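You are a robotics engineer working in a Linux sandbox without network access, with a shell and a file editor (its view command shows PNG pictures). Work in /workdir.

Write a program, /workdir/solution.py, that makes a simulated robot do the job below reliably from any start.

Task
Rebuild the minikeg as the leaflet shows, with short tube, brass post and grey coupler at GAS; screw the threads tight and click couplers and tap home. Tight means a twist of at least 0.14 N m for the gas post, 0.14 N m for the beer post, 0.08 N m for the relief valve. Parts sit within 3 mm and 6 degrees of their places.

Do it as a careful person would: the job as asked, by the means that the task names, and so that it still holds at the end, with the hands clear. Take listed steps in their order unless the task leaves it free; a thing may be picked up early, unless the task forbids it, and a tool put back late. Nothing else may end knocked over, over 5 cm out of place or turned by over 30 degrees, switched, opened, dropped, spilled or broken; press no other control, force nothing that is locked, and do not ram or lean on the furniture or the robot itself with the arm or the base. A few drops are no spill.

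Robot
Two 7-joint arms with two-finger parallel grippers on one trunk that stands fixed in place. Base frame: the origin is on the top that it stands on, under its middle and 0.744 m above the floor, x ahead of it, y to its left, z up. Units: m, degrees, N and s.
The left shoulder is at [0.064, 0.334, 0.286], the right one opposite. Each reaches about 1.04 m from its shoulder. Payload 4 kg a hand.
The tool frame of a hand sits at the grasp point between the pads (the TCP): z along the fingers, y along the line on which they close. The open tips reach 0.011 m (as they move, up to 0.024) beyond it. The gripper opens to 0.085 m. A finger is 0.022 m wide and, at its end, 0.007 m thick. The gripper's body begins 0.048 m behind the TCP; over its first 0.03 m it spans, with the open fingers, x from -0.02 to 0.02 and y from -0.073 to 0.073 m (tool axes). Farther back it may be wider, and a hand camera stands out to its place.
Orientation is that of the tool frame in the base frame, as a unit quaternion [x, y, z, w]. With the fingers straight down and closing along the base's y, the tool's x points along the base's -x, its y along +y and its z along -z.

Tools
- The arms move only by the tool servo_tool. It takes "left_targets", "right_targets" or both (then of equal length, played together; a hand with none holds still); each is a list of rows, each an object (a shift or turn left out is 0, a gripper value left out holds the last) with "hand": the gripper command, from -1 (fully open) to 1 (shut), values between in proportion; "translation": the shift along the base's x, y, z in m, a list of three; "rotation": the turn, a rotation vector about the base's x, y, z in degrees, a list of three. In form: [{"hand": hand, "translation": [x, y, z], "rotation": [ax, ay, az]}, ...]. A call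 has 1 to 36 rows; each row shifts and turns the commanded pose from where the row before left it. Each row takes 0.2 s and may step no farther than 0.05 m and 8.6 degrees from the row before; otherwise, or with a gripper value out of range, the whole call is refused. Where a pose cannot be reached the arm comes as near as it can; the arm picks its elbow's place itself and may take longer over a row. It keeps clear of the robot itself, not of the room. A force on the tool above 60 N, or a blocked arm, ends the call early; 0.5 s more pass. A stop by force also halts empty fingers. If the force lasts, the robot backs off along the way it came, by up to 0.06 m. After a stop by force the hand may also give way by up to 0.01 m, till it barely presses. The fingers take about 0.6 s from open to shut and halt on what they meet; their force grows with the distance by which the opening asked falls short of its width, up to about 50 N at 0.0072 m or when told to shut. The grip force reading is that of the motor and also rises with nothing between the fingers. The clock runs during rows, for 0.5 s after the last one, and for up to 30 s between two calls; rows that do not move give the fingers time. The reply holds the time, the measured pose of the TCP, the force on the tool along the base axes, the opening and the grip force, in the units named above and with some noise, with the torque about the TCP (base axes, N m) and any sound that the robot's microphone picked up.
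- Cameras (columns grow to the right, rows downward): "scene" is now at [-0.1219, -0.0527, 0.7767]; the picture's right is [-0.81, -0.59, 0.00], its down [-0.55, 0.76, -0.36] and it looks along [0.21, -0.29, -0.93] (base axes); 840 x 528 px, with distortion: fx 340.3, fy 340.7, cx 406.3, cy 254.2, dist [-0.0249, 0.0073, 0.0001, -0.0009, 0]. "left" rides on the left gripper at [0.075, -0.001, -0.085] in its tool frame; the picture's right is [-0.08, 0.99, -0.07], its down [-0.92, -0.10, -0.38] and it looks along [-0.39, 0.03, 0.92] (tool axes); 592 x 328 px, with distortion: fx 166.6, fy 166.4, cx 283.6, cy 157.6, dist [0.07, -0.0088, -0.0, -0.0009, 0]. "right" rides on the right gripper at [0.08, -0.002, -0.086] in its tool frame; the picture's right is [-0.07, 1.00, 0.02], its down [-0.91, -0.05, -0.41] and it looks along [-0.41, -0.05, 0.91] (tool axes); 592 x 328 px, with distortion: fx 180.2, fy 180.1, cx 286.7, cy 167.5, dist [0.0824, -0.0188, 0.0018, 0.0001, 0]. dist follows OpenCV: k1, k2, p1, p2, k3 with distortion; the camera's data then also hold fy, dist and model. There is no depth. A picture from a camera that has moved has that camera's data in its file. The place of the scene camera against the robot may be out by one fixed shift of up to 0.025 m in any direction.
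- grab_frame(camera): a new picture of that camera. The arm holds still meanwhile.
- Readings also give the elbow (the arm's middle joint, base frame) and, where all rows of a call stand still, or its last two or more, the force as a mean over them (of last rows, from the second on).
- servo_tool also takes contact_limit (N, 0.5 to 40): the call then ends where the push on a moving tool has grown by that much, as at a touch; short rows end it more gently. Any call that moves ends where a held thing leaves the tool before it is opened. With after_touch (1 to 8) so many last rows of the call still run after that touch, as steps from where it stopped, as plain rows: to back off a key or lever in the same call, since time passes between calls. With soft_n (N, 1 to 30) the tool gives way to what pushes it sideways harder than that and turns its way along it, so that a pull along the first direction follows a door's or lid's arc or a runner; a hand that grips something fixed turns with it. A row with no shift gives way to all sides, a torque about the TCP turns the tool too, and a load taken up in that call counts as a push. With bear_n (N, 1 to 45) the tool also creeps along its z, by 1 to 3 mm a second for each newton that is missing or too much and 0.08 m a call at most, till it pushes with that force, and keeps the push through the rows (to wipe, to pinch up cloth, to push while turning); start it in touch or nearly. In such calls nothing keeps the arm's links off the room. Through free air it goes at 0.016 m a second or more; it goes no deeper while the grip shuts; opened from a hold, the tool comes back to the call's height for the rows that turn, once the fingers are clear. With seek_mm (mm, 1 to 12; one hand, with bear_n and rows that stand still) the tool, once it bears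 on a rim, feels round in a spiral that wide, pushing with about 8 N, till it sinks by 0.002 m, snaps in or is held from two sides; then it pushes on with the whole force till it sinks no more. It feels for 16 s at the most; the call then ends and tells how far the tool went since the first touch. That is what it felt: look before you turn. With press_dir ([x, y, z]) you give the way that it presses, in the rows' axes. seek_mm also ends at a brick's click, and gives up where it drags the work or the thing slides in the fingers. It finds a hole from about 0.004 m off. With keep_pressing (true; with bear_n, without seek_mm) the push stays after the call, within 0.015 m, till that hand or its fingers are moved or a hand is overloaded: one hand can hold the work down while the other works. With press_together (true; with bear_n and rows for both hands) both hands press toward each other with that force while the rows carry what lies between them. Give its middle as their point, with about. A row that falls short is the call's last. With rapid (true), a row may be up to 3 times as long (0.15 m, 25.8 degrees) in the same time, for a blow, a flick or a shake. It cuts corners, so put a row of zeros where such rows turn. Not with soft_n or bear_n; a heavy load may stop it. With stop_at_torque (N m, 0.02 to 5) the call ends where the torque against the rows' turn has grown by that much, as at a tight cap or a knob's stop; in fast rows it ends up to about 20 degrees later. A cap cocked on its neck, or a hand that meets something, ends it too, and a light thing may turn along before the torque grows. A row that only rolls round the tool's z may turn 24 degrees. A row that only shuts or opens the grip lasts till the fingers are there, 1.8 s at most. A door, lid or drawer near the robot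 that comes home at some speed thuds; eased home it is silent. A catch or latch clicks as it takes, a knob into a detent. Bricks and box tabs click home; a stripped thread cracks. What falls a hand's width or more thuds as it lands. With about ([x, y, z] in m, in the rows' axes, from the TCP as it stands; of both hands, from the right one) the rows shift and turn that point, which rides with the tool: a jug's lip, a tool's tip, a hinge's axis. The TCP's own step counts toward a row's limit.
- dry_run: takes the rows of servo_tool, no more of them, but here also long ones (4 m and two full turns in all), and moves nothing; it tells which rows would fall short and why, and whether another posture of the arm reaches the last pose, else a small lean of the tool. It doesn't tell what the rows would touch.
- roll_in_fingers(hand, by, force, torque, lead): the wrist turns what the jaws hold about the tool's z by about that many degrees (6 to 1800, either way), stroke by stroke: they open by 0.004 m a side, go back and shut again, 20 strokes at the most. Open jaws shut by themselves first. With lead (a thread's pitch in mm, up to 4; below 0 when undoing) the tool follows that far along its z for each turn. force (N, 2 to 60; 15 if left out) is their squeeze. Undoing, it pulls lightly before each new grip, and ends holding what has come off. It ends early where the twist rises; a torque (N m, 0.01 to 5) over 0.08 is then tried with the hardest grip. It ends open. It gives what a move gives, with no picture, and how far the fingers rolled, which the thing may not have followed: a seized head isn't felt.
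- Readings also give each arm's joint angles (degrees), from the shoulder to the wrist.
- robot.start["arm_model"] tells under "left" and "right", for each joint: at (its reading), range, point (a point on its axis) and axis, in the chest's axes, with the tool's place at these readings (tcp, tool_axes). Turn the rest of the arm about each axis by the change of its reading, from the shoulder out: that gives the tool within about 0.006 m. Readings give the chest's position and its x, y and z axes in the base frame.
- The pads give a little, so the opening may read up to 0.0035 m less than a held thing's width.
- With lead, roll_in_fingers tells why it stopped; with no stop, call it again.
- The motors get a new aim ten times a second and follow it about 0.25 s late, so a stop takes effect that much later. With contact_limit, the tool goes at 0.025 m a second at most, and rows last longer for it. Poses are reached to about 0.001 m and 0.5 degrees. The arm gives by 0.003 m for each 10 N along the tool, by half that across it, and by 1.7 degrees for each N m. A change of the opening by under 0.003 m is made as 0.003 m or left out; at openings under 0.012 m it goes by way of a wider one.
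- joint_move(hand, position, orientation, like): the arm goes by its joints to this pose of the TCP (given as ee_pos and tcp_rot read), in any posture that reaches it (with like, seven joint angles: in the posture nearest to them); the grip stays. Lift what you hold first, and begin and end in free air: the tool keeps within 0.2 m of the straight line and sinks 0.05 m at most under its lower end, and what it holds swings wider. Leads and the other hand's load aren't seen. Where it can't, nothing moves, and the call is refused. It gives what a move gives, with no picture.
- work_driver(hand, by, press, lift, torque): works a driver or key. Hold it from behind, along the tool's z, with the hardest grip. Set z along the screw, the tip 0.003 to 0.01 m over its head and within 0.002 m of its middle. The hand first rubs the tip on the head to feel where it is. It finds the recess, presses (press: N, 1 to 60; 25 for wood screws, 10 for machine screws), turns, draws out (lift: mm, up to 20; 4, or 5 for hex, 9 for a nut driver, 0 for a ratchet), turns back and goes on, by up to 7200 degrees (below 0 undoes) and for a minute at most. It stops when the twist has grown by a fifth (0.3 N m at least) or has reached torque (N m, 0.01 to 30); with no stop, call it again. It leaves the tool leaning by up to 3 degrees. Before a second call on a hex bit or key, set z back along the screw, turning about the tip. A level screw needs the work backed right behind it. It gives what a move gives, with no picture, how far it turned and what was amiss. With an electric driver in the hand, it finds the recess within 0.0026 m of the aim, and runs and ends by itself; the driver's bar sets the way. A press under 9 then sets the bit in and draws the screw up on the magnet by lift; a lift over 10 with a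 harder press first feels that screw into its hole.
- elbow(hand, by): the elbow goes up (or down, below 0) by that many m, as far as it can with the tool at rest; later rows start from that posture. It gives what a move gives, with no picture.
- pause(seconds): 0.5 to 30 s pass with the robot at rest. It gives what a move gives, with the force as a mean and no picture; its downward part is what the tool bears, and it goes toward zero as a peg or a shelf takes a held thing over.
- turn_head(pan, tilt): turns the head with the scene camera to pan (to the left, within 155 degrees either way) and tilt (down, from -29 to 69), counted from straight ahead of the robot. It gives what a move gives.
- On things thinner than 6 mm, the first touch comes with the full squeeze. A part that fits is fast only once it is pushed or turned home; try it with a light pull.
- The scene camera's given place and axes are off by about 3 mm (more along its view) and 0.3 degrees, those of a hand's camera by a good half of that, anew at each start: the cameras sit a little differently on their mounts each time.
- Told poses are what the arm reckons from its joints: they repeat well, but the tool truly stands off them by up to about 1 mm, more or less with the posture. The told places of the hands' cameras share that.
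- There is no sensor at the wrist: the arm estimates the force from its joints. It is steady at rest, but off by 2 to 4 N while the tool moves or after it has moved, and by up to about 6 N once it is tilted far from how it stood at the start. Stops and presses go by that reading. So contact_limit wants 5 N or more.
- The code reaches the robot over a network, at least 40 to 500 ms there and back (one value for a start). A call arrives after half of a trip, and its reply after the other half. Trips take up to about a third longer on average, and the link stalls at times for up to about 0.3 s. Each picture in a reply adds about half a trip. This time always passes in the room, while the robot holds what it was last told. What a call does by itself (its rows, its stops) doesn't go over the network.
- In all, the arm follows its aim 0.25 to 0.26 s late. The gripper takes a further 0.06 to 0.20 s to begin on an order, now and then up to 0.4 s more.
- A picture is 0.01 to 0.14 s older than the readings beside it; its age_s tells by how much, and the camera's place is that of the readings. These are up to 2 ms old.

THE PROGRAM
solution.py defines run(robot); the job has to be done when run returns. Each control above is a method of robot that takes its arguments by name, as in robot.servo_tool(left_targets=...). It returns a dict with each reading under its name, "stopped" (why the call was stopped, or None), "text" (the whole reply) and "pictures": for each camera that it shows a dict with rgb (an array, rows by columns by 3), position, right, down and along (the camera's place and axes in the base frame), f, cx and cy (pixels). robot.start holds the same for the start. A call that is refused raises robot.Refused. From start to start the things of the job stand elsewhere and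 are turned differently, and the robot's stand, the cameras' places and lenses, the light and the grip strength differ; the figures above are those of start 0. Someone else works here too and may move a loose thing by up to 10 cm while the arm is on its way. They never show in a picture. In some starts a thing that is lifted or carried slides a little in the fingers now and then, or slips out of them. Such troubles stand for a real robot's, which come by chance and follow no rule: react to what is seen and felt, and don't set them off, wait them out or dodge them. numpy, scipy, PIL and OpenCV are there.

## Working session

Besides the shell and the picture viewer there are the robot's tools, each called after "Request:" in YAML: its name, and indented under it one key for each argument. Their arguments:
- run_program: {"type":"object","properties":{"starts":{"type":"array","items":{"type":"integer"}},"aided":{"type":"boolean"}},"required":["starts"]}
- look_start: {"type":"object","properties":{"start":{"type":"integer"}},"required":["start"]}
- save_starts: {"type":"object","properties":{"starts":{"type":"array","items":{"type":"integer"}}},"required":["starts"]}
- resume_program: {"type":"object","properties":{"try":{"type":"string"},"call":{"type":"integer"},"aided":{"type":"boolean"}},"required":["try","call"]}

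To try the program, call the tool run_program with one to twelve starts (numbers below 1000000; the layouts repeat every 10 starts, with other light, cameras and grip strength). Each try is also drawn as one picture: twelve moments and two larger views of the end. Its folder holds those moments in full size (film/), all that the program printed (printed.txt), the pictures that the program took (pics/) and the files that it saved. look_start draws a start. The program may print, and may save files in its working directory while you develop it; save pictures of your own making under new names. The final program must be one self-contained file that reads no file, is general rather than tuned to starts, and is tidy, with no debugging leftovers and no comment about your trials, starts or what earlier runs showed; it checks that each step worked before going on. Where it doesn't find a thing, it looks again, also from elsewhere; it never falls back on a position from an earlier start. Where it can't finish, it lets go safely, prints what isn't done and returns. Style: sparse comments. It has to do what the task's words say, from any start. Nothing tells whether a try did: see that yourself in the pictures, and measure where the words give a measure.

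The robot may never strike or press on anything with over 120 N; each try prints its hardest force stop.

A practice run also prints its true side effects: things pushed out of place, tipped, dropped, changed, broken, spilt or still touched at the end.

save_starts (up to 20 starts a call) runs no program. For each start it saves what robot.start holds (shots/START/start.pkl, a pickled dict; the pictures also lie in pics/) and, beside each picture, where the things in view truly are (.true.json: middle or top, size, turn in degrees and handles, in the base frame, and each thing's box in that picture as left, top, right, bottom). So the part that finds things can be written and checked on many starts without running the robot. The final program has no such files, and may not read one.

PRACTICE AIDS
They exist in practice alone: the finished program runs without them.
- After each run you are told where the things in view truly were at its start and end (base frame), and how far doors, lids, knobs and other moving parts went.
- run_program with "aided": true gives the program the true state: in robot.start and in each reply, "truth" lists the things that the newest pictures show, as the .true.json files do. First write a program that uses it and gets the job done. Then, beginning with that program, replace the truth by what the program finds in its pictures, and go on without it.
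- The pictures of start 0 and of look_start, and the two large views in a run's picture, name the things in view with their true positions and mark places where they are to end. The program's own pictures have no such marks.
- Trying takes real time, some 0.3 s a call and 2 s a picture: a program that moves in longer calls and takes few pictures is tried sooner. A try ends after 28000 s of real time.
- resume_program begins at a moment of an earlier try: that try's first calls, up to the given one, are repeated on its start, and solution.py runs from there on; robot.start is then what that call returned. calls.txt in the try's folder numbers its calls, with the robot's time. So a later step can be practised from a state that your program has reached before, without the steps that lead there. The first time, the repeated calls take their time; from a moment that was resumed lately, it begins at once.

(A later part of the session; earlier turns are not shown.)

```bash
cd /workdir && cat src/40_motion.py
```

```text
# ---------------------------------------------------------------- the robot

def tip_reach(opening):
    """How far the fingertips stand beyond the TCP."""
    return -0.0327 + np.sqrt(0.05715 ** 2 - (opening / 2 - 0.0057) ** 2)


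def hand_balls(opening):
    """Balls (x, y, z, radius) that cover the hand; the first PAD_BALLS of them are the pads."""
    half, tip = opening / 2, tip_reach(opening)
    pads = [(x, s * (half + 0.0035), tip - z, 0.0045) for s in (-1, 1) for x in (-0.007, 0.007) for z in (0.005, 0.017, 0.029)]
    near, far = np.array([half + 0.012, tip - 0.05]), np.array([0.046 + 0.13 * opening, -0.062 - 0.17 * opening])
    links = [(0, s * y, z, 0.021) for s in (-1, 1) for y, z in np.linspace(near, far, 3)]
    body = [(0, -0.02, -0.07, 0.026), (0, 0.02, -0.07, 0.026), (-0.044, 0, -0.094, 0.021), (0.08, 0, -0.095, 0.031)]
    body += [(0.062, y, -0.152, 0.027) for y in (-0.03, 0, 0.03)] + [(0, 0, -z, 0.045) for z in (0.122, 0.16, 0.2, 0.24)]
    return np.array(pads + links + body)


PAD_BALLS, WIDE, LIGHT_GIVE = 12, 0.085, 1.2 * MM


def part_balls(kind):
    """Balls that cover a part, in its own frame."""
    balls = []
    for solid in SHAPES[kind]:
        if solid.paint != 'hole':
            axis = solid.normals[-1]
            along = (solid.corners - solid.middle) @ axis
            radius = np.linalg.norm(solid.corners - solid.middle - along[:, None] * axis, axis=1).max()
            inset = min(radius, np.ptp(along) / 2)
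            for s in np.linspace(along.min() + inset, along.max() - inset, int(np.ptp(along) / 0.015) + 1):
                balls.append([*(solid.middle + s * axis), radius])
    return np.array(balls)


@dataclass
class Obstacle:
    """A box, or a cylinder round its z, with its middle at T."""
    T: np.ndarray
    half: np.ndarray
    round: bool = False

    def distance(self, points):
        local = np.abs((points - self.T[:3, 3]) @ self.T[:3, :3])
        x, y, z = np.moveaxis(local, -1, 0)
        over = [np.hypot(x, y) - self.half[0]] if self.round else [x - self.half[0], y - self.half[1]]
        over = np.array(over + [z - self.half[2]])
        return np.sqrt((np.maximum(over, 0) ** 2).sum(0)) + np.minimum(over.max(0), 0)

    def hides(self, eye, points):
        """Whether the obstacle stands between the eye and each point."""
        start, ends = apply(inverse(self.T), eye), apply(inverse(self.T), points)
        rate = ends - start + 1e-12
        a, b = (-self.half - start) / rate, (self.half - start) / rate
        enter, leave = np.minimum(a, b), np.maximum(a, b)
        if self.round:
            square = (rate[..., :2] ** 2).sum(-1)
            middle = -(rate[..., :2] @ start[:2]) / square
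            chord = middle ** 2 - (start[:2] @ start[:2] - self.half[0] ** 2) / square
            chord = np.where(chord > 0, np.sqrt(np.abs(chord)), -9)
            enter[..., :2], leave[..., :2] = (middle - chord)[..., None], (middle + chord)[..., None]
        return np.maximum(enter.max(-1), 0) < np.minimum(leave.min(-1), 1)


def column(foot, radius, height):
    return Obstacle(pose(np.add(foot, height / 2 * UP)), np.array([radius, radius, height / 2]), True)


def rod(a, b, radius):
    axis = unit(b - a)
    across = np.cross(UP, axis)
    T = pose((a + b) / 2, unit(across + 1e-9) * np.arccos(np.clip(axis[2], -1, 1)))
    return Obstacle(T, np.array([radius, radius, np.linalg.norm(b - a) / 2]), True)


def finger_boxes(tool, opening):
    """Boxes round what a hand's camera sees of its own gripper."""
    half, tip = opening / 2, tip_reach(opening)
    boxes = [Obstacle(pose([0, 0, -0.078]), np.array([0.022, 0.05, 0.033]))]
    for s in (-1, 1):
        near, far = np.array([0, s * (half + 0.012), tip - 0.04]), np.array([0, s * (0.032 + 0.13 * opening), -0.075])
        link = pose((near + far) / 2) @ spin('x', -np.degrees(np.arctan2(*(near - far)[1:])))
        boxes += [Obstacle(pose([0, s * (half + 0.0035), tip - 0.025]), np.array([0.012, 0.0047, 0.025])),
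                  Obstacle(pose([0, s * (half + 0.011), tip - 0.03]), np.array([0.009, 0.007, 0.026])),
                  Obstacle(link, np.array([0.021, 0.017, np.linalg.norm(near - far) / 2 + 0.008]))]
    return [Obstacle(tool @ b.T, b.half) for b in boxes]


MAST = [column([0, 0, 0], 0.055, 0.12), Obstacle(pose([-0.005, 0, 0.14]), np.array([0.075, 0.04, 0.08])),
        rod(np.array([0, 0, 0.15]), np.array([-0.15, 0, 0.72]), 0.028), column([-0.14, 0, 0.68], 0.13, 0.25)]


class Link:
    """The robot's controls, their newest readings, and how many push fits have been heard to click and not to pop."""

    def __init__(self, robot):
        self.robot = robot
        self.readings = dict(robot.start)
        self.knocks = self.clicks = 0

    def call(self, control, **arguments):
        try:
            reply = getattr(self.robot, control)(**arguments)
        except self.robot.Refused as refusal:
            raise Refusal(f'{control} was refused: {refusal}')
        self.readings.update(reply)
        heard = str(reply.get('heard'))
        self.clicks += heard.count('snap') + heard.count('click') - heard.count('pop')
        return reply


class Arm:
    """One arm: its readings, its kinematics and its plain moves. The aim is the pose last commanded."""

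    def __init__(self, link, name):
        self.link, self.name = link, name
        start = link.robot.start
        model = start['arm_model'][name]
        origin, axes = np.array(start['chest position']), np.array(start['chest axes']).T
        self.zero = np.radians(model['at'])
        self.low, self.high = np.radians(model['range']).T
        self.pivots = origin + np.array(model['point']) @ axes.T
        self.axes = unit(np.array(model['axis']) @ axes.T)
        self.tcp, self.tool_axes = origin + axes @ model['tcp'], axes @ np.array(model['tool_axes']).T
        self.base = self.pivots[0] * [1, 1, 0]
        self.rest = self.base + [0.17, 0.29 * np.sign(self.base[1]), 0.36]
        self.plate = Obstacle(pose(self.base), np.array([0.054, 0.054, 0.02]))
        self.camera_fix = np.eye(4)
        self.aim, self.load = self.tool, None

    def reading(self, what):
        return np.array(self.link.readings[f'{self.name}_{what}'], float)

    @property
    def tool(self):
        T = pose(self.reading('ee_pos'))
        T[:3, :3] = Rotation.from_quat(self.reading('tcp_rot')).as_matrix()
        return T

    @property
    def joints(self):
        return np.radians(self.reading('joint angles'))

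    @property
    def opening(self):
        return float(self.reading('gripper_width'))

    @property
    def force(self):
        return np.linalg.norm(self.reading('ft_force'))

    def forward(self, q):
        """For each posture: the tool's pose, and a point on and the direction of each joint's axis."""
        change = np.atleast_2d(q) - self.zero
        R, t = np.tile(np.eye(3), (len(change), 1, 1)), np.zeros((len(change), 3))
        pivots, axes = [], []
        for pivot, axis, angle in zip(self.pivots, self.axes, change.T[:, :, None, None]):
            pivots.append(R @ pivot + t)
            axes.append(R @ axis)
            K = np.cross(np.eye(3), axis)
            R = R @ (np.eye(3) + np.sin(angle) * K + (1 - np.cos(angle)) * (K @ K))
            t = pivots[-1] - R @ pivot
        T = np.tile(np.eye(4), (len(change), 1, 1))
        T[:, :3, :3], T[:, :3, 3] = R @ self.tool_axes, R @ self.tcp + t
        return T, np.stack(pivots, 1), np.stack(axes, 1)

    def solve(self, goals, q, rounds=14):
        """Postures for tool poses, from the seeds q whose third joint is kept; also whether each is valid."""
        q = np.array(q, float)
        for _ in range(rounds):
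            T, pivots, axes = self.forward(q)
            turn = Rotation.from_matrix(goals[:, :3, :3] @ T[:, :3, :3].transpose(0, 2, 1)).as_rotvec()
            error = np.hstack([goals[:, :3, 3] - T[:, :3, 3], 0.3 * turn])
            J = np.concatenate([np.cross(axes, T[:, None, :3, 3] - pivots), 0.3 * axes], 2)
            J[:, 2] = 0
            step = (J @ np.linalg.solve(J.transpose(0, 2, 1) @ J + 5e-5 * np.eye(6), error[..., None]))[..., 0]
            q += step / np.maximum(1, np.abs(step).max(1, keepdims=True) / 0.7)
        q = (q + np.pi) % (2 * np.pi) - np.pi
        margin = np.radians([8, 5, 8, 1.2, 8, 4, 7])
        within = ((q > self.low + margin) & (q < self.high - margin)).all(1) & (q[:, 3] > np.radians(13))
        return q, within & (np.linalg.norm(error, axis=1) < 0.001)

    def seeds(self, goals, swivel):
        """Elbow-up postures close to those for the tool poses."""
        wrist = goals[:, :3, 3] - 0.31 * goals[:, :3, 2] - self.pivots[1]
        ahead = np.cross(self.axes[1], UP)
        out = np.hypot(wrist[:, 0], wrist[:, 1])
        span = np.clip(np.hypot(out, wrist[:, 2]), 0.2, 0.73)
        q = np.zeros((len(goals), 7))
        q[:, 0] = self.zero[0] + self.axes[0, 2] * (np.arctan2(wrist[:, 1], wrist[:, 0]) - np.arctan2(ahead[1], ahead[0]))
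        q[:, 1] = np.arctan2(out, wrist[:, 2]) - np.arccos((0.421 ** 2 + span ** 2 - 0.314 ** 2) / (2 * 0.421 * span))
        q[:, 3] = np.pi - np.arccos((0.421 ** 2 + 0.314 ** 2 - span ** 2) / (2 * 0.421 * 0.314))
        q[:, 2] = swivel
        T, _, axes = self.forward(q)
        bend = np.cross(T[:, :3, 2], goals[:, :3, 2])
        q[:, 4] = angle_about(axes[:, 4], axes[:, 5], bend)
        q[:, 5] = np.clip(np.arctan2(np.linalg.norm(bend, axis=1), (T[:, :3, 2] * goals[:, :3, 2]).sum(1)), 0.3, 2.2)
        T, _, axes = self.forward(q)
        q[:, 6] = angle_about(axes[:, 6], T[:, :3, 1], goals[:, :3, 1])
        return q

    def balls(self, q, opening, load=None):
        """Centres and radii of balls that cover pads, hand, load, forearm and upper arm, in this order."""
        T, pivots, _ = self.forward(q)
        hand = hand_balls(opening)
        if load is not None:
            carried = part_balls(load.kind)
            hand = np.vstack([hand, np.column_stack([apply(load.T, carried[:, :3]), carried[:, 3]])])
        centres = [hand[:, :3] @ T[:, :3, :3].transpose(0, 2, 1) + T[:, None, :3, 3]]
        for a, b, count in ((5, 3, 6), (3, 1, 7)):
            share = np.arange(count)[:, None] / count
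            centres.append(pivots[:, None, a] * (1 - share) + pivots[:, None, b] * share)
        return np.concatenate(centres, 1), np.concatenate([hand[:, 3], np.full(6, 0.055), np.full(7, 0.062)])

    def limbs(self):
        """The arm as it stands now, as obstacles."""
        T, pivots, _ = self.forward(self.joints)
        T, pivots = T[0], pivots[0]
        beyond = [(a - 0.05 * unit(b - a), b + 0.05 * unit(b - a)) for a, b in (pivots[[1, 3]], pivots[[3, 5]])]
        return [column(self.base, 0.05, 0.33), rod(*beyond[0], 0.06), rod(*beyond[1], 0.055),
                rod(apply(T, [0, 0, -0.35]), apply(T, [0, 0, -0.1]), 0.05),
                Obstacle(T @ pose([0.02, 0, -0.07]), np.array([0.08, 0.075, 0.1]))]

    def command(self, control, aim, **arguments):
        """Runs a move. A stop that it did not ask for is trouble, and a third knock ends the job."""
        stopped = self.link.call(control, **arguments)['stopped']
        self.aim = self.tool if stopped else aim
        if stopped and 'left the tool' in stopped:
            raise Trouble('it has slipped out of the hand')
        if stopped and not {'contact_limit', 'stop_at_torque'} & set(arguments):
            self.link.knocks += 1
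            raise (Impasse if self.link.knocks > 2 else Trouble)(stopped)
        return not stopped

    def slide(self, goal, step=0.04, **options):
        """Straight move of the tool; tells whether it ran to its end."""
        shift, turn = goal[:3, 3] - self.aim[:3, 3], np.degrees(turn_between(self.aim, goal))
        count = int(np.clip(np.ceil(max(np.linalg.norm(shift) / step, np.linalg.norm(turn) / 8)), 1, 36))
        rows = [{'translation': (shift / count).tolist(), 'rotation': (turn / count).tolist()}] * count
        return self.command('servo_tool', goal, **{f'{self.name}_targets': rows}, **options)

    def miss(self, goal):
        """Distance from a pose, with a turn counted at a lever of 0.1 m."""
        return np.linalg.norm(goal[:3, 3] - self.tool[:3, 3]) + 0.1 * np.linalg.norm(turn_between(self.tool, goal))

    def settle(self, goal):
        """Straight move through free air, checked at its end."""
        for _ in range(2):
            self.slide(goal, 0.015)
            if self.miss(goal) < 2.5 * MM:
                return
            self.aim = self.tool
        raise Trouble('the hand does not get to its place')

    def feel(self, goal):
        """Slow, straight move; tells whether it got there, and backs off from a touch."""
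        back = self.aim[:3, 3] - goal[:3, 3]
        if np.linalg.norm(back) < 0.1 * MM or self.slide(goal, 0.006, contact_limit=10):
            return True
        self.slide(pose(0.012 * unit(back)) @ self.aim)
        self.aim = self.tool
        return False

    @property
    def give(self):
        """How far the tool is held above its aim."""
        return self.tool[2, 3] - self.aim[2, 3]

    def lower(self, depth, give=LIGHT_GIVE):
        """Lowers the tool in small steps, by that depth at most, till it rests on something; tells whether it does."""
        end = self.aim[2, 3] - depth
        while self.give < give:
            if self.aim[2, 3] < end + 0.1 * MM:
                return False
            self.slide(raised(self.aim, max(end - self.aim[2, 3], -2 * MM)))
        self.ease_off()
        return True

    def ease_off(self):
        self.slide(raised(self.aim, self.give - 0.3 * MM), 1.5 * MM)

    def rise(self, height):
        self.slide(raised(self.aim, height), 0.02)

    def set_opening(self, opening):
        rows = [{'hand': float(np.clip(1 - opening / 0.0425, -1, 1))}]
        self.command('servo_tool', self.aim, **{f'{self.name}_targets': rows})

    def roll(self, degrees, torque, lead):
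        """Grips, rolls clockwise and opens; gives the reason for a stop."""
        stopped = self.link.call('roll_in_fingers', hand=self.name, by=degrees, torque=torque, lead=lead)['stopped']
        self.aim = self.tool
        return stopped or ''

    def swing(self, q, splits=2):
        """Move by the joints to a posture, in halves where the robot finds no way in one."""
        goal = self.forward(q)[0][0]
        try:
            self.command('joint_move', goal, hand=self.name, position=goal[:3, 3].tolist(), like=np.degrees(q).tolist(),
                         orientation=Rotation.from_matrix(goal[:3, :3]).as_quat().tolist())
        except Refusal:
            if not splits:
                raise
            for posture in ((self.joints + q) / 2, q):
                self.swing(posture, splits - 1)


@dataclass
class Approach:
    """A way to a tool pose: the posture at a hover above it, and the posture at the pose."""
    arm: Arm
    index: int
    goal: np.ndarray
    hover: np.ndarray
    posture: np.ndarray
    cost: float


class Planner:
    """Finds postures and paths that keep an arm clear of what is known to be in the room."""

    def __init__(self, arms, scene):
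        self.arms, self.scene = arms, scene
        self.random = np.random.default_rng(0)

    def other(self, arm):
        return self.arms[1 - self.arms.index(arm)]

    def gaps(self, points, skip, more=()):
        """Distance from each point to the table or the nearest thing on it."""
        gaps = points[..., 2] - self.scene.table_z
        low, high = points.reshape(-1, 3).min(0, initial=9), points.reshape(-1, 3).max(0, initial=-9)
        for obstacle in [*self.scene.obstacles(skip), *MAST, *more]:
            if obstacle.distance((low + high) / 2) < np.linalg.norm(high - low) / 2 + 0.1:
                gaps = np.minimum(gaps, obstacle.distance(points))
        return gaps

    def hand_fits(self, goals, opening, skip=()):
        """Whether there is room for the hand alone at each tool pose."""
        balls = hand_balls(opening)
        centres = balls[:, :3] @ goals[..., :3, :3].swapaxes(-1, -2) + goals[..., None, :3, 3]
        return (self.gaps(centres, skip) > balls[:, 3]).all(-1)

    def clearance(self, arm, q, opening, load=None, skip=(), moving=False):
        """For each posture, the smallest gap at the pads and load, and the smallest gap elsewhere."""
        centres, radii = arm.balls(q, opening, load)
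        hand = len(radii) - 13
        gaps = self.gaps(centres, skip, self.other(arm).limbs()[:None if moving else 1])
        gaps[:, :hand + 1] = np.minimum(gaps[:, :hand + 1], column(arm.base, 0.06, 0.34).distance(centres[:, :hand + 1]))
        upper = np.linalg.norm(centres[:, :hand, None] - centres[:, None, -7:], axis=-1).min(2) - 0.062
        gaps[:, :hand] = np.minimum(gaps[:, :hand], upper)
        gaps -= radii
        fine = np.r_[:PAD_BALLS, len(hand_balls(opening)):hand]
        return gaps[:, fine].min(1), np.delete(gaps[:, :-2], fine, 1).min(1)

    def approaches(self, arm, goals, opening, lift, load=None, skip=()):
        """Ways to those of the tool poses that the arm can reach straight down from a hover, best first."""
        goals = np.reshape(goals, (-1, 4, 4))
        swivels = np.radians([0, 30, -30, 65, -65])
        near = np.flatnonzero(np.linalg.norm(goals[:, :3, 3] - 0.31 * goals[:, :3, 2] - arm.pivots[1], axis=1) < 0.75)
        near = near[self.hand_fits(goals[near], opening, skip)]
        index, swivel = np.tile(near, len(swivels)), np.repeat(swivels, len(near))
        if not len(index):
            return []
        q, ok = arm.solve(goals[index], arm.seeds(goals[index], swivel))
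        index, q = index[ok], q[ok]
        if not len(index):
            return []
        hover, ok = arm.solve(pose(lift * UP) @ goals[index], q, 7)
        ok &= (np.abs(hover - q).max(1) < 1.0) & (np.minimum(q[:, 5], hover[:, 5]) > np.radians(10))
        index, q, hover = index[ok], q[ok], hover[ok]
        if not len(index):
            return []
        steps = np.linspace(0, 1, 2 + int(lift / 0.03))[:, None, None] if lift else np.zeros((1, 1, 1))
        fine, wide = self.clearance(arm, (q + steps * (hover - q)).reshape(-1, 7), opening, None, skip)
        fine, wide = fine.reshape(len(steps), -1).min(0), wide.reshape(len(steps), -1).min(0)
        ok = (fine > 0) & (wide > 0.002) if lift else (fine > 0.018) & (wide > 0.008)
        if load is not None:
            ok &= self.clearance(arm, hover, opening, load, skip)[0] > 0.003
        to_limit = np.degrees(np.minimum(np.minimum(q, hover) - arm.low, arm.high - np.maximum(q, hover)))
        cost = (0.25 * np.abs(hover - arm.joints).max(1) + 0.5 * np.abs(q[:, 2]) + (np.clip(1 - to_limit / 25, 0, 1) ** 2).sum(1)
                + 3 * np.clip(1 - wide / 0.03, 0, 1) ** 2 + np.clip(1 - q[:, 5] / 0.5, 0, 1))
        order = [i for i in np.argsort(cost) if ok[i]]
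        best = {index[i]: i for i in reversed(order)}
        return [Approach(arm, index[i], goals[index[i]], hover[i], q[i], cost[i]) for i in order if best[index[i]] == i]

    def detours(self, arm, start, goal, count):
        """Postures over those given and between them, with the hand higher."""
        shares = np.r_[[0] * 3, [1] * 3, [0.5] * 3, np.clip(self.random.uniform(-0.3, 1.3, count), 0, 1)][:, None]
        shifts = np.vstack([np.outer([0.05, 0.12, 0.2] * 3, UP), self.random.uniform([-0.15, -0.15, 0.03], [0.15, 0.15, 0.35], (count, 3))])
        seeds = start + shares * (goal - start)
        poses, (first, last) = arm.forward(seeds)[0], arm.forward([start, goal])[0][:, :3, 3]
        poses[:, :3, 3] = first + shares * (last - first) + shifts
        found, ok = arm.solve(poses, seeds)
        return found[ok & (np.abs(found - seeds).max(1) < 2)]

    def route(self, arm, start, goal, opening, load, moving=False):
        """Postures to pass on the way between two; a load stays over the table."""
        ends = np.array([start, goal])
        levers = np.array([0.6, 0.6, 0.3, 0.55, 0.25, 0.33, 0.1])

        def gaps(q):
            return np.minimum(*self.clearance(arm, q, opening, load, moving=moving))
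        end_gaps, end_places = gaps(ends), arm.forward(ends)[0][:, :3, 3]

        def free(q, margin):
            places = arm.forward(q)[0][:, :3, 3]
            apart = np.linalg.norm(places[:, None] - end_places, axis=2)
            clear = gaps(q) > np.minimum(margin, (np.minimum(end_gaps, 0.02) - 0.003 + 0.2 * apart).min(1))
            inside = self.scene.inside_table
            return clear & (load is None or inside(places) > min(margin, inside(end_places).min() - 0.01))

        def joined(a, b, margin):
            return free(np.linspace(a, b, 8 + int(np.linalg.norm((a - b) * levers) / 0.015)), margin).all()

        if joined(*ends, 0.025):
            return ends
        for count, margin in ((12, 0.025), (40, 0.018), (70, 0.008)):
            vias = np.vstack([ends, self.detours(arm, *ends, count)])
            nodes = vias[free(vias, margin)]
            lengths = np.linalg.norm((nodes[:, None] - nodes) * levers, axis=2) + 0.08
            for share in (0.5, 0.25, 0.75):
                a, b = np.nonzero(np.triu(np.isfinite(lengths)))
                blocked = ~free(nodes[a] + share * (nodes[b] - nodes[a]), margin)
                lengths[a[blocked], b[blocked]] = lengths[b[blocked], a[blocked]] = np.inf
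            while (onward := dijkstra(lengths, indices=1, return_predecessors=True)[1])[0] >= 0:
                path = [0]
                while path[-1] != 1 and joined(nodes[path[-1]], nodes[onward[path[-1]]], margin):
                    path.append(onward[path[-1]])
                if path[-1] == 1:
                    return nodes[path]
                lengths[path[-1], onward[path[-1]]] = lengths[onward[path[-1]], path[-1]] = np.inf
        return []

    def travel(self, arm, goal):
        """Moves the arm to a posture, if a path leads there."""
        path = self.route(arm, arm.joints, goal, arm.opening, arm.load, moving=True)
        for a, b in zip(path, path[1:]):
            hops = int((np.abs(b - a) / np.r_[[0.8] * 6, 2]).max()) + 1
            for q in np.linspace(a, b, hops + 1)[1:]:
                if np.abs(q - arm.joints).max() > 0.005:
                    arm.swing(q)
        return len(path) > 0


def from_above(at, direction):
    """Tool pose with the fingers down and the camera's side toward a direction in degrees."""
    return pose(at) @ spin('z', direction) @ spin('x', 180)
```

```bash
cd /workdir && cat src/50_scene.py
```

```text
# ---------------------------------------------------------------- what is known of the room

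@dataclass(eq=False)
class Part:
    """A part of the kit: its pose, how deep it stands in a hole, and how well the pictures bear it out."""
    kind: str
    T: np.ndarray
    buried: float = 0.0
    share: float = 0.0
    evidence: float = 0.0
    yellow: float = 0.0

    @cached_property
    def solids(self):
        if self.lying and self.kind in HIGHLIGHTS:
            return HIGHLIGHTS[self.kind]
        return SHAPES[self.kind] + [Solid([(-1, 17), (self.buried / MM, 17)], 'hole', weight=0)] * bool(self.buried)

    @property
    def lying(self):
        return abs(self.T[2, 2]) < 0.8

    @property
    def sprawls(self):
        return self.lying and self.kind == 'long tube'

    @property
    def middle(self):
        return apply(self.T, [0, 0, LENGTH[self.kind] / 2])

    @property
    def spine(self):
        return apply(self.T, np.outer(np.linspace(0.1, 0.9, 5), LENGTH[self.kind] * UP))

    @property
    def foot(self):
        """Height of the lowest point."""
        return min(apply(self.T, s.corners)[:, 2].min() for s in SHAPES[self.kind] if s.paint != 'hole')

    def obstacles(self, margin=0.0):
        found = []
        for solid in SHAPES[self.kind]:
            if solid.paint != 'hole':
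                axis = solid.normals[-1]
                along = (solid.corners - solid.middle) @ axis
                radius = np.linalg.norm(solid.corners - solid.middle - along[:, None] * axis, axis=1).max()
                ends = [solid.middle + s * axis for s in (along.min() - margin, along.max() + margin)]
                found.append(rod(*apply(self.T, ends), radius + margin))
        return found


@dataclass(frozen=True)
class Seat:
    """Where a part goes. The heights are those of its foot in the keg's frame (mm): clear of what it
    goes over, on the rim if it misses, resting loose in the seat, and home."""
    kind: str
    port: str
    clear: float
    rim: float
    rests: float
    home: float
    turn: float = 0.0

    def at(self, scene, height, turn=0.0):
        return scene.keg @ pose(PORTS[self.port] + height * MM * UP) @ spin('z', self.turn + turn)


STEPS = [Seat('relief valve', 'lid', 153.4, 153.4, 149.8, 144.5),
         Seat('short tube', 'GAS', 153.4, 153.4, 112, 112), Seat('long tube', 'BEER', 153.4, 153.4, 29, 29),
         Seat('poppet', 'GAS', 156.2, 156.2, 148.7, 148.7), Seat('poppet', 'BEER', 156.2, 156.2, 148.7, 148.7),
         Seat('gas post', 'GAS', 190, 153.4, 149, 143), Seat('beer post', 'BEER', 190, 153.4, 149, 143),
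         Seat('gas coupler', 'GAS', 191, 191, 174.4, 173, 90), Seat('beer coupler', 'BEER', 191, 191, 174.4, 173),
         Seat('tap', 'BEER', 215, 215, 202, 200.6, -90)]
TWISTS = {'relief valve': 0.12, 'gas post': 0.2, 'beer post': 0.2}
PUSH_FITS = ('gas coupler', 'beer coupler', 'tap')


class Scene:
    """The furniture, the loose parts, and for each filled seat its part's pose in the keg's frame."""

    def __init__(self):
        self.table_z = 0.0
        self.table = self.leaflet = self.keg = None
        self.blocks, self.loose, self.fitted, self.unknown = [], [], {}, []

    def inside_table(self, points):
        """How far the points lie inside the table's edges."""
        return (TABLE / 2 - np.abs(apply(inverse(self.table), points)[..., :2])).min(-1)

    def fill(self, seat, T):
        self.fitted[seat] = inverse(self.keg) @ T

    def empty_seats(self):
        return [seat for seat in STEPS if seat not in self.fitted]

    def below(self, seat):
        """The filled seats at a seat's port."""
        return [other for other in self.fitted if other.port == seat.port]

    def unsecured(self):
        """The seats whose parts merely rest there."""
        return [seat for seat in self.fitted if seat.home == seat.rests and seat == self.below(seat)[-1]]

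    def fitted_parts(self, skip=()):
        return [Part(seat.kind, self.keg @ T) for seat, T in self.fitted.items() if seat not in skip]

    def keg_solids(self):
        return KEG + [solid.moved(T) for seat, T in self.fitted.items() for solid in SHAPES[seat.kind]]

    def furniture(self):
        found = list(self.blocks)
        if self.leaflet is not None:
            found += [Obstacle(self.leaflet @ pose([-0.077, 0, 0.132]) @ spin('y', -30), np.array([0.01, 0.22, 0.162])),
                      Obstacle(self.leaflet @ pose([-0.15, 0, 0.1]), np.array([0.05, 0.222, 0.1]))]
        if self.keg is not None:
            found.append(column(self.keg[:3, 3], KEG_RADIUS, 0.14))
        return found

    def obstacles(self, skip=()):
        found = self.furniture() + self.unknown
        if self.keg is not None:
            found += [column(apply(self.keg, place), 9 * MM, (BOSS_TOP - 0.5) * MM) for place in PORTS.values()]
        if self.leaflet is not None:
            back = np.sign(self.table[:3, 0] @ -self.leaflet[:3, 0])
            found.append(Obstacle(self.table @ pose([back * (TABLE[0] / 2 + 0.48), 0, 0]), np.array([0.5, 2, 2])))
        return found + [o for part in self.loose + self.fitted_parts(skip) if part not in skip for o in part.obstacles(1.5 * MM)]

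    def bodies(self):
        """The solids and poses of the table, the blocks and the keg."""
        slab = Obstacle(raised(self.table, -MM), np.array([*TABLE / 2, MM]))
        return [([box(-b.half / MM, b.half / MM)], b.T) for b in [slab] + self.blocks] + [(KEG + BAIL, self.keg)]

    def ground(self, point):
        """The spot under a point on the table, on a block or on the keg."""
        tops = [o.T[2, 3] + o.half[2] for o in self.blocks + [column(self.keg[:3, 3], 0.085, KEG_TOP)]
                if o.distance(np.array([*point[:2], o.T[2, 3]])) < 0]
        return np.array([*point[:2], max([self.table_z] + [top for top in tops if top < point[2]])])


SWEEP_RANGE = 0.38


def sight_angle(picture, tool):
    """Degrees between the tool's z and the middle of the free part of a hand camera's picture."""
    along = tool[:3, :3].T @ picture['along']
    upper_edge = np.degrees(np.arctan2(-along[0], along[2]) - np.arctan(picture['cy'] / picture['f']))
    return max((upper_edge + 33) / 2, 10)


class Eyes:
    """Takes pictures, and moves a hand to where its camera sees a point."""

    def __init__(self, link, arms, planner):
        self.link, self.arms, self.planner, self.scene = link, arms, planner, planner.scene
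        start = link.robot.start['pictures']
        self.mount = {arm: apply(inverse(arm.tool), start[arm.name]['position']) for arm in arms}
        self.sight = {arm: sight_angle(start[arm.name], arm.tool) for arm in arms}
        self.frame = {arm: View(start[arm.name], arm.tool) for arm in arms}
        for arm in arms:
            self.frame[arm].mask(finger_boxes(arm.tool, arm.opening), 0)

    def picture(self, camera):
        return self.link.call('grab_frame', camera=camera)['pictures'][camera]

    def from_head(self, pan):
        self.link.call('turn_head', pan=pan, tilt=66)
        view = View(self.picture('scene'))
        view.mask(MAST[:3] + [o for arm in self.arms for o in arm.limbs()], 0)
        return view

    def from_hand(self, arm, level):
        """A picture of things at that height."""
        view = View(self.picture(arm.name), arm.tool)
        view.T = arm.tool @ arm.camera_fix @ inverse(arm.tool) @ view.T
        robot = finger_boxes(arm.tool, arm.opening) + arm.limbs()[:2] + self.planner.other(arm).limbs() + MAST[:3]
        load = Part(arm.load.kind, arm.tool @ arm.load.T).obstacles(2 * MM) if arm.load else []
        view.mask(robot + load + self.scene.furniture(), level)
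        view.arm = arm
        return view

    def park(self, arm):
        if np.linalg.norm(arm.tool[:3, 3] - arm.rest) > 0.02:
            ways = self.planner.approaches(arm, [from_above(arm.rest, a) for a in range(0, 360, 30)], arm.opening, 0, arm.load)
            if not any(self.planner.travel(arm, way.hover) for way in ways[:4]):
                raise Trouble(f'no way to rest the {arm.name} arm')

    def go(self, ways):
        """Takes the first of the ways to whose hover a path leads."""
        for way in ways[:4]:
            self.park(self.planner.other(way.arm))
            with suppress(Refusal):
                if self.planner.travel(way.arm, way.hover):
                    return way
        raise Trouble('no clear path')

    def viewpoints(self, arm, point, distance, slant, unlike=()):
        """Ways to poses from which a hand camera sees a point, slant degrees off the vertical."""
        sight = spin('y', -self.sight[arm])[:3, 2]
        goals = []
        for direction in range(0, 360, 30):
            T = from_above([0, 0, 0], direction) @ spin('y', min(self.sight[arm] - slant, 0))
            eye = point - distance * T[:3, :3] @ sight
            blocked = any(o.hides(eye, point[None])[0] for o in self.scene.furniture() + MAST[:3] if o.distance(point) > 0.003)
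            if not blocked and all(degrees_between(eye - point, view.eye - point) > 22 for view in unlike):
                goals.append(pose(eye - T[:3, :3] @ self.mount[arm]) @ T)
        return self.planner.approaches(arm, goals, arm.opening, 0, arm.load)

    def look(self, point, distance, slant, arms=None, unlike=()):
        """A picture of a point from about that distance, unlike the views given."""
        point = np.asarray(point, float)
        for farther, angle in ((0, slant), (0.035, slant), (0.035, 15), (0.08, 25), (0.08, 40), (0.15, 25), (0.15, 45), (0.25, 45)):
            ways = [w for arm in arms or self.arms for w in self.viewpoints(arm, point, distance + farther, angle, unlike)]
            with suppress(Trouble):
                way = self.go(sorted(ways, key=lambda w: w.cost + 0.7 * flat_distance(w.arm.tool[:3, 3], point)))
                return self.from_hand(way.arm, point[2])
        raise Trouble('no viewpoint in reach')

    def sweep(self, centre, radius, views=(), least=5):
        """Pictures that, with those given, show the table round a place twice over."""
        scene, views = self.scene, list(views)
        fixtures = scene.furniture() + MAST[:3] + [column(arm.base, 0.05, 0.33) for arm in self.arms]
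        points = disc(radius, 0.03) + [*centre[:2], scene.table_z + 0.01]
        points = points[(scene.inside_table(points) > 0.01) & np.all([o.distance(points) > 0.012 for o in fixtures], 0)]
        stations = [from_above(spot + [*centre[:2], scene.table_z + 0.19], a) for spot in disc(radius + 0.1, 0.1) for a in range(0, 360, 60)]
        options = []
        for arm in self.arms:
            for way in self.planner.approaches(arm, stations, arm.opening, 0, arm.load):
                seen = self.frame[arm].shows(apply(self.frame[arm].tool @ inverse(way.goal), points), SWEEP_RANGE)
                for fixture in fixtures:
                    seen[seen] = ~fixture.hides(apply(way.goal, self.mount[arm]), points[seen])
                options.append((way, seen))
        times = sum((view.shows(points, SWEEP_RANGE) for view in views), np.zeros(len(points)))
        while True:
            wanted = np.maximum(2 - times, 0) ** 2
            options = [(way, seen) for way, seen in options if wanted @ seen >= least]
            if not options:
                return views
            options.sort(key=lambda option: wanted @ option[1] / (1.5 + option[0].cost + self.effort(option[0])))
            way, seen = options.pop()
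            try:
                self.go([way])
                views.append(self.from_hand(way.arm, scene.table_z))
                times += np.maximum(views[-1].shows(points, SWEEP_RANGE), 0.5 * seen)
            except Trouble:
                options = [option for option in options if option[0].arm is not way.arm or np.abs(option[0].hover - way.hover)[:4].max() > 0.5]

    def handiest(self, goals, opening, lift):
        """The ways of both arms to some tool poses, the handiest first."""
        ways = [way for arm in self.arms for way in self.planner.approaches(arm, goals, opening, lift)]
        return sorted(ways, key=lambda way: way.cost + self.effort(way) + degrees_between(way.goal[:3, 2], -UP) / 15)

    def effort(self, way):
        """Roughly, the radians that the arms have to turn for a way."""
        other = self.planner.other(way.arm)
        return np.abs(way.hover - way.arm.joints).max() + 3 * np.linalg.norm(other.tool[:3, 3] - other.rest)
```

```bash
cd /workdir && cat src/60_survey.py
```

```text
# ---------------------------------------------------------------- looking round

BUSY = 1.15


@dataclass(eq=False)
class Site:
    """Where a part may be: within a radius of a spot, in a hole that deep, or in a seat; and how likely that is."""
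    spot: np.ndarray
    radius: float
    promise: float
    depth: float = 0.0
    seat: Seat = None

    @property
    def wide(self):
        return self.radius > 0.1

    def obstacle(self, kinds):
        if self.wide:
            return column(self.spot, self.radius, 0.05)
        height = max(LENGTH[part.kind] - part.buried for part, _ in stances([*kinds, 'poppet'], self.spot, self.depth))
        return column(self.spot, max(self.radius, 0.045), height)


class Survey:
    """Finds the keg, the furniture and the parts, and finds them again when they have moved."""

    def __init__(self, eyes):
        self.eyes, self.arms, self.planner, self.scene = eyes, eyes.arms, eyes.planner, eyes.scene
        self.leads, self.barren, self.sweeps_left = [], [], 2

    def room(self):
        eyes, scene = self.eyes, self.scene
        behind = Obstacle(pose([-0.7, 0, 0]), np.array([0.5, 2, 2]))
        scene.unknown = [behind, column([0, 0, 0], 2, 0.26)]
        for arm in self.arms:
            eyes.park(arm)
        overviews = [eyes.from_head(pan) for pan in (-50, 50, 0)]
        sightings = [find_keg(view, KEG, np.array([0.3, 0, 0]), (0.5, 0.9), 0.015) for view in overviews]
        share, rough = max(sightings, key=lambda sighting: sighting[0])
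        for spot in np.array([[0.3, -0.3, 0], [0.3, 0, 0], [0.3, 0.3, 0], [0.3, -0.6, 0], [0.3, 0.6, 0]]):
            if share < 0.42:
                share, rough = find_keg(eyes.look(spot + KEG_TOP * UP, 0.3, 15), KEG, spot, (0.35, 0.35), 0.01)
        if share < 0.42:
            raise Impasse('the keg is not in sight')
        scene.keg = raised(rough, -rough[2, 3])
        scene.unknown = [behind] + [Obstacle(pose(scene.keg[:3, 3]) @ spin('z', turn) @ pose([1.2, 0, 0]), np.array([1, 2, 0.28]))
                                    for turn in range(0, 360, 90)]
        views = self.calibrate()
        for view, (share, T) in zip(overviews, sightings):
            view.T = pose((scene.keg - (T if share > 0.42 else rough))[:3, 3]) @ view.T
        for view in views + overviews:
            view.mask(scene.furniture(), scene.table_z)
        for _ in range(4):
            scene.table = find_table(views + overviews, scene, [arm.base for arm in self.arms])
            share, leaflet = find_leaflet(views + overviews, scene)
            if share > 0.45:
                break
            views.append(eyes.look(scene.keg[:3, 3], 0.45, 25, unlike=views[-2:]))
        else:
            raise Impasse('the leaflet is not in sight')
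        scene.leaflet = leaflet
        scene.unknown = [column([0, 0, scene.table_z], 2, 0.135)]
        views = eyes.sweep(scene.keg[:3, 3], 0.53, views, 12)
        scene.blocks = find_blocks(views, scene)
        self.leads = self.holes() + self.busy_sites(views, Site(scene.keg[:3, 3], 0.51, 0))
        self.search()

    def calibrate(self):
        """Fits the keg's pose and the true places of the hands' cameras to views from all round and to a touch."""
        scene, views, poses = self.scene, [], []
        for arm in self.arms:
            taken = []
            for slant in (15, 15, 35, 35):
                try:
                    taken.append(self.eyes.look(scene.keg[:3, 3] + 0.16 * UP, 0.18, slant, [arm], taken))
                except Trouble:
                    continue
                share, T = find_keg(taken[-1], KEG, scene.keg[:3, 3], (0.16, 0.16), 0.01)
                if share > 0.4:
                    views.append(taken[-1])
                    poses.append(T)
        if len(views) < 3:
            raise Trouble('the hands do not see the keg')
        scene.keg = min(poses, key=lambda T: sum(np.abs(T - other).sum() for other in poses)).copy()
        scene.keg[:3, 3] = np.median([T[:3, 3] for T in poses], axis=0)

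        def keg(x):
            return pose(x[:3]) @ scene.keg @ spin('z', x[3])

        def fix(x, arm):
            return pose(*x[4:].reshape(2, 2, 3)[self.arms.index(arm)])

        def adjust(height_spread):
            sights = [(v, KEG_PORTS, lambda x, v=v: v.tool @ inverse(v.tool @ fix(x, v.arm)) @ keg(x)) for v in views]
            return refine(sights, [0.005, 0.005, height_spread, 1] + [0.003] * 12, (6, 5, 4, 3, 2, 1.5, 1.2, 1.2))
        scene.keg = keg(adjust(0.01))
        felt = self.touch([apply(scene.keg, PORTS[name] + BOSS_TOP * MM * UP) for name in ('GAS', 'BEER')])
        if np.isinf(felt):
            raise Trouble('the keg is not where it was seen')
        scene.keg[2, 3] = felt - BOSS_TOP * MM
        x = adjust(0.1 * MM)
        scene.keg, scene.table_z = keg(x), keg(x)[2, 3]
        for view in views:
            view.arm.camera_fix = fix(x, view.arm)
            view.T = view.tool @ view.arm.camera_fix @ inverse(view.tool) @ view.T
        return views

    def touch(self, tops):
        """Height felt with shut fingers about one of some points; minus infinity if nothing is there."""
        goals = [from_above(top + (tip_reach(0) + 7 * MM) * UP, a) for top in tops for a in range(0, 360, 30)]
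        way = self.eyes.go(self.eyes.handiest(goals, WIDE, 0.025))
        arm = way.arm
        arm.set_opening(0)
        height = arm.tool[2, 3] - tip_reach(0) if arm.feel(way.goal) and arm.lower(15 * MM) else -np.inf
        arm.rise(0.035)
        arm.set_opening(WIDE)
        return height

    def needed(self):
        """The kinds of parts that must be lying about."""
        accounted = [*self.scene.fitted] + [arm.load for arm in self.arms if arm.load]
        return Counter(seat.kind for seat in STEPS) - Counter(thing.kind for thing in accounted)

    def missing(self):
        return list((self.needed() - Counter(part.kind for part in self.scene.loose)).elements())

    def note(self, part):
        """Adds a loose part; of too many alike, the least certain is dropped. Of two posts, the yellower is the brass one."""
        loose = self.scene.loose
        loose.append(part)
        kinds = POSTS if part.kind in POSTS else [part.kind]
        alike = sorted((other for other in loose if other.kind in kinds), key=lambda other: (other.share < SURE, -other.evidence))
        if len(alike) > sum(self.needed()[kind] for kind in kinds):
            loose.remove(alike.pop())
        if len(alike) == len(kinds) == 2:
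            for other, kind in zip(sorted(alike, key=lambda other: -other.yellow), POSTS):
                loose[loose.index(other)] = replace(other, kind=kind)

    def holes(self):
        return [Site(apply(block.T, [x, 0, block.half[2]]), 0.005, 2 if block.half[2] > 0.015 else 0.2, 2 * block.half[2] - 4 * MM)
                for block in self.scene.blocks if block.half[1] > block.half[2] for x in (-0.062, 0, 0.062)]

    def busy_sites(self, views, area):
        """The spots in an area that look as if a part lay there, and a few that might."""
        scene = self.scene
        known = [o for part in scene.loose if part.share > SURE for o in part.obstacles(5 * MM)]
        for view in views:
            view.mask(scene.furniture() + known, scene.table_z)
        spots = busy_spots(views, scene, scene.blocks + [arm.plate for arm in self.arms] + known)
        sites = [Site(spot, 0.028, min(score, BUSY)) for score, spot in spots if flat_distance(spot, area.spot) < area.radius + 0.04
                 and not (area.promise and any(np.linalg.norm(spot - other) < 0.02 for other in self.barren))]
        return sites[:min(sum(site.promise == BUSY for site in sites), len(self.missing())) + 3]

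    def perches(self):
        """Where a part may be other than on the table: in a hole, on a block or the keg, or in its seat."""
        scene = self.scene
        tops = [Site(apply(block.T, block.half * UP), 0.095, 0) for block in scene.blocks] + [Site(apply(scene.keg, KEG_TOP * UP), 0.085, 0)]
        return self.holes() + tops + [Site(seat.at(scene, seat.rests)[:3, 3], 0.004, 0, seat=seat) for seat in scene.empty_seats()[:1]]

    def lose(self, spot):
        """Notes that a part has gone astray near a spot."""
        for site in self.perches():
            apart = max(flat_distance(site.spot, spot) - site.radius, site.radius / 10)
            if apart < 0.03 + site.radius:
                self.leads.append(replace(site, promise=BUSY - 0.002 - apart))
        spot = np.array([*spot[:2], self.scene.table_z])
        self.leads += [Site(spot, 0.16, BUSY - 0.02), Site(spot, 0.32, 0.9)]

    def search(self):
        """Follows the leads, the likeliest first and the whole table last, till all parts are accounted for."""
        scene = self.scene
        site = Site(scene.table[:3, 3], 0.8, 0)
        self.leads += [site] * (self.sweeps_left > 0)
        sought = self.missing()
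        try:
            while self.leads:
                unsure = [part.kind for part in scene.loose if part.share < SURE and part.kind in sought]
                site = max(self.leads, key=lambda lead: lead.promise - 0.01 * flat_distance(lead.spot, site.spot))
                if not (kinds := self.missing() + unsure * int(site.promise > 0.95)):
                    break
                scene.unknown = [lead.obstacle(kinds) for lead in self.leads if lead.promise or len(self.leads) == 1]
                self.leads.remove(site)
                with suppress(Trouble):
                    self.follow(site, kinds)
        finally:
            self.leads, self.barren, scene.unknown = [], [], []

    def resurvey(self, site):
        """Pictures of the whole table, in which the blocks are found afresh."""
        scene, blocks = self.scene, self.scene.blocks
        self.sweeps_left -= 1
        scene.blocks, scene.unknown = [], scene.unknown + blocks
        try:
            views = self.eyes.sweep(site.spot, site.radius, least=10)
            blocks = max(find_blocks(views, scene), blocks, key=len)
        finally:
            scene.blocks = blocks
        for view in views:
            view.mask(blocks, scene.table_z)
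        self.leads += [replace(perch, promise=0.8) for perch in self.perches()]
        return views

    def follow(self, site, kinds):
        scene = self.scene
        if site.wide:
            views = self.eyes.sweep(site.spot, site.radius) if site.promise else self.resurvey(site)
            self.review(views)
            self.leads += self.busy_sites(views, site)
        elif site.seat and site.seat.home == site.seat.rests:
            scene.unknown = []
            if site.seat.kind in self.missing() and self.feels_seated(site.seat):
                scene.fill(site.seat, site.seat.at(scene, site.seat.home))
        elif site.radius > PERCH or all(o.distance(site.spot + 0.012 * UP) > 0.01 for part in scene.loose for o in part.obstacles()):
            if part := self.examine(site, kinds + [part.kind for part in scene.loose if not part.buried and site.promise == BUSY]):
                return self.note(part)
            self.barren.append(site.spot)
            if site.promise > BUSY and not site.depth:
                self.lose(site.spot)
            elif site.promise == BUSY:
                self.leads.append(Site(site.spot, 0.16, BUSY - 0.02))

    def examine(self, site, kinds):
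        """The part, of one of these kinds, that close-ups show at a site."""
        scene, on_table = self.scene, site.spot[2] < self.scene.table_z + MM
        options, views = stances(sorted(set(kinds)), site.spot, site.depth), []
        aim, distance = site.spot + (0.03 if site.depth else 0.015) * UP, max(0.145, 2 * site.radius)
        known = [o for part in scene.loose + scene.fitted_parts() * (not site.seat) for o in part.obstacles(2 * MM)]
        solid = known + scene.furniture() if on_table else known
        if on_table and 'long tube' in kinds:
            options += leanings(site.spot, solid + [arm.plate for arm in self.arms])

        def possible(part):
            borne = on_table or site.radius < PERCH or abs(scene.ground(part.middle)[2] - site.spot[2]) < 3 * MM
            return borne and all(o.distance(part.spine).min() > 0 for o in solid)
        for slant in (15, 35, 35, 15) if options else ():
            views.append(self.eyes.look(aim, distance, slant, unlike=views))
            views[-1].mask(known, site.spot[2])
            for body in scene.bodies():
                views[-1].erase(*body)
            if len(views) < 2:
                continue
            if not (guesses := recognise(views, options, site.spot, site.radius, possible)):
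                break
            best = guesses[0]
            latest, length = support(views[-1:], best.solids, best.T)
            share = min(best.share, latest + 0.1 if length > 20 else SURE)
            if share < GONE:
                break
            if share > FOUND and best.evidence > 35 and (len(views) == 4 or share > SURE and not best.sprawls and not in_doubt(guesses)):
                return by_its_ends(views, best) if best.sprawls else best
            if best.sprawls or site.radius > PERCH:
                aim, distance = best.middle + 5 * MM * UP, max(0.145, 1.5 * LENGTH[best.kind])
        return None

    def review(self, views):
        """Forgets the loose parts that the views show to be gone."""
        for part in list(self.scene.loose):
            near = [view for view in views if view.shows(part.middle[None], 0.25)[0]]
            if near:
                T = best_shift(near, part.solids, part.T, disc(3 * MM, MM))[1]
                share, length = support(near, part.solids, T)
                if share < GONE and length > 60:
                    self.doubt(part)

    def doubt(self, part):
        """Has a part looked for afresh, beginning where it was thought to be."""
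        if part in self.scene.loose:
            self.scene.loose.remove(part)
        hole = [site for site in self.holes() if flat_distance(site.spot, part.middle) < 0.01]
        self.leads.append(replace(hole[0], promise=2) if hole else Site(self.scene.ground(part.middle), 0.02, 2))

    def confirm(self, arm, part):
        """Corrects a loose part's pose by a picture from the hand that is about to take it."""
        view = self.eyes.from_hand(arm, part.middle[2])
        self.review([view])
        if part not in self.scene.loose:
            raise Trouble(f'the {part.kind} is no longer where it was')
        part.T = polish([view], replace(part, T=best_shift([view], part.solids, part.T, disc(3 * MM, 0.6 * MM))[1]), MM, 0.1 * MM).T

    def sight_keg(self, view):
        """Corrects the keg's pose by a picture; tells whether it still stands about there."""
        scene, solids = self.scene, self.scene.keg_solids()
        rough = best_shift([view], solids, scene.keg, disc(5 * MM, MM))[1]
        T = fit_level([view], solids, rough, [2 * MM, 2 * MM, 0.01 * MM, 0.5], (3, 2, 1.5, 1.2))
        if support([view], solids, T)[0] < 0.38:
            return False
        scene.keg = T
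        return True

    def follow_keg(self):
        """Finds the keg again after it has been moved."""
        scene, views = self.scene, []
        for _ in range(3):
            views.append(self.eyes.look(scene.keg[:3, 3] + 0.16 * UP, 0.25, 25, unlike=views))
            share, T = find_keg(views[-1], scene.keg_solids(), scene.keg[:3, 3], (0.16, 0.16), 0.01 * MM)
            if share > 0.38:
                scene.keg = T
                return
        raise Trouble('the keg is not in sight')

    def look_at_keg(self, point, unlike):
        view = self.eyes.look(point, 0.17, 30, unlike=unlike)
        if not self.sight_keg(view):
            self.follow_keg()
        return view

    def shows_seated(self, view, seat):
        """Whether a picture shows a poppet's stem at its seat, or a tube's flange over the dark hole of its boss."""
        if seat.kind == 'poppet':
            stem = SHAPES['poppet'][1:2]
            vote, T = best_shift([view], stem, seat.at(self.scene, seat.home), disc(1.6 * MM, 0.5 * MM))
            return view.shows(apply(T, stem[0].corners)).mean() > 0.45 and vote > 0.17 * support([view], stem, T)[1]
        mouth = disc(8 * MM, 0.7 * MM)
        points, radii = apply(seat.at(self.scene, BOSS_TOP), mouth), np.linalg.norm(mouth, axis=1)
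        light = sample(view.rgb, view.project(points)).mean(1)
        return view.shows(points).all() and np.percentile(light[radii < 4.5 * MM], 75) > 0.7 * np.median(light[radii > 6 * MM])

    def feels_seated(self, seat):
        top = apply(seat.at(self.scene, seat.home), LENGTH[seat.kind] * UP)
        return abs(self.touch([top]) - top[2] - MM) < 2.5 * MM

    def is_seated(self, seat, views):
        """Whether an unsecured part is in its seat: by these pictures, else by closer ones, else by touch."""
        if any(self.shows_seated(view, seat) for view in views):
            return True
        closer = []
        for _ in range(2):
            closer.append(self.look_at_keg(seat.at(self.scene, 170)[:3, 3], closer))
            if self.shows_seated(closer[-1], seat):
                return True
        return self.feels_seated(seat)

    def audit(self, views=()):
        for seat in self.scene.unsecured():
            if not self.is_seated(seat, views):
                print(f'The {seat.kind} is missing from the {seat.port} port')
                del self.scene.fitted[seat]
                self.lose(seat.at(self.scene, 0)[:3, 3])

    def spout_error(self, seat):
        """Degrees by which a fitted part is turned from its place."""
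        views = []
        for _ in range(2):
            views.append(self.look_at_keg(seat.at(self.scene, seat.home + 30)[:3, 3], views))
        part = Part(seat.kind, seat.at(self.scene, seat.home))
        part = turned_tries(views, part, part.middle, range(0, 360, 4), disc(2 * MM, 0.7 * MM))[0][1]
        return heading((inverse(seat.at(self.scene, 0)) @ part.T)[:3, 0])

    def sag(self, arm):
        """How much farther out along its axis than thought the hand's camera shows what the hand holds."""
        view, T = View(self.eyes.picture(arm.name)), arm.tool @ inverse(arm.camera_fix) @ arm.load.T
        half, tip = arm.opening / 2 / MM, tip_reach(arm.opening) / MM
        pads = [box([-11, y - 4, tip - 45], [11, y + 4, tip], place=inverse(arm.load.T), weight=0) for y in (-half - 4, half + 4)]
        solids = SHAPES[arm.load.kind] + pads
        rough = best_shift([view], solids, T, np.outer(np.arange(-4, 12, 0.4) * MM, -T[:3, 2]))[1]
        fine = refine([(view, solids, lambda x: rough @ pose(x * UP))], [MM], (2, 1.5, 1.2))[0]
        return -(inverse(T) @ rough)[2, 3] - fine
```

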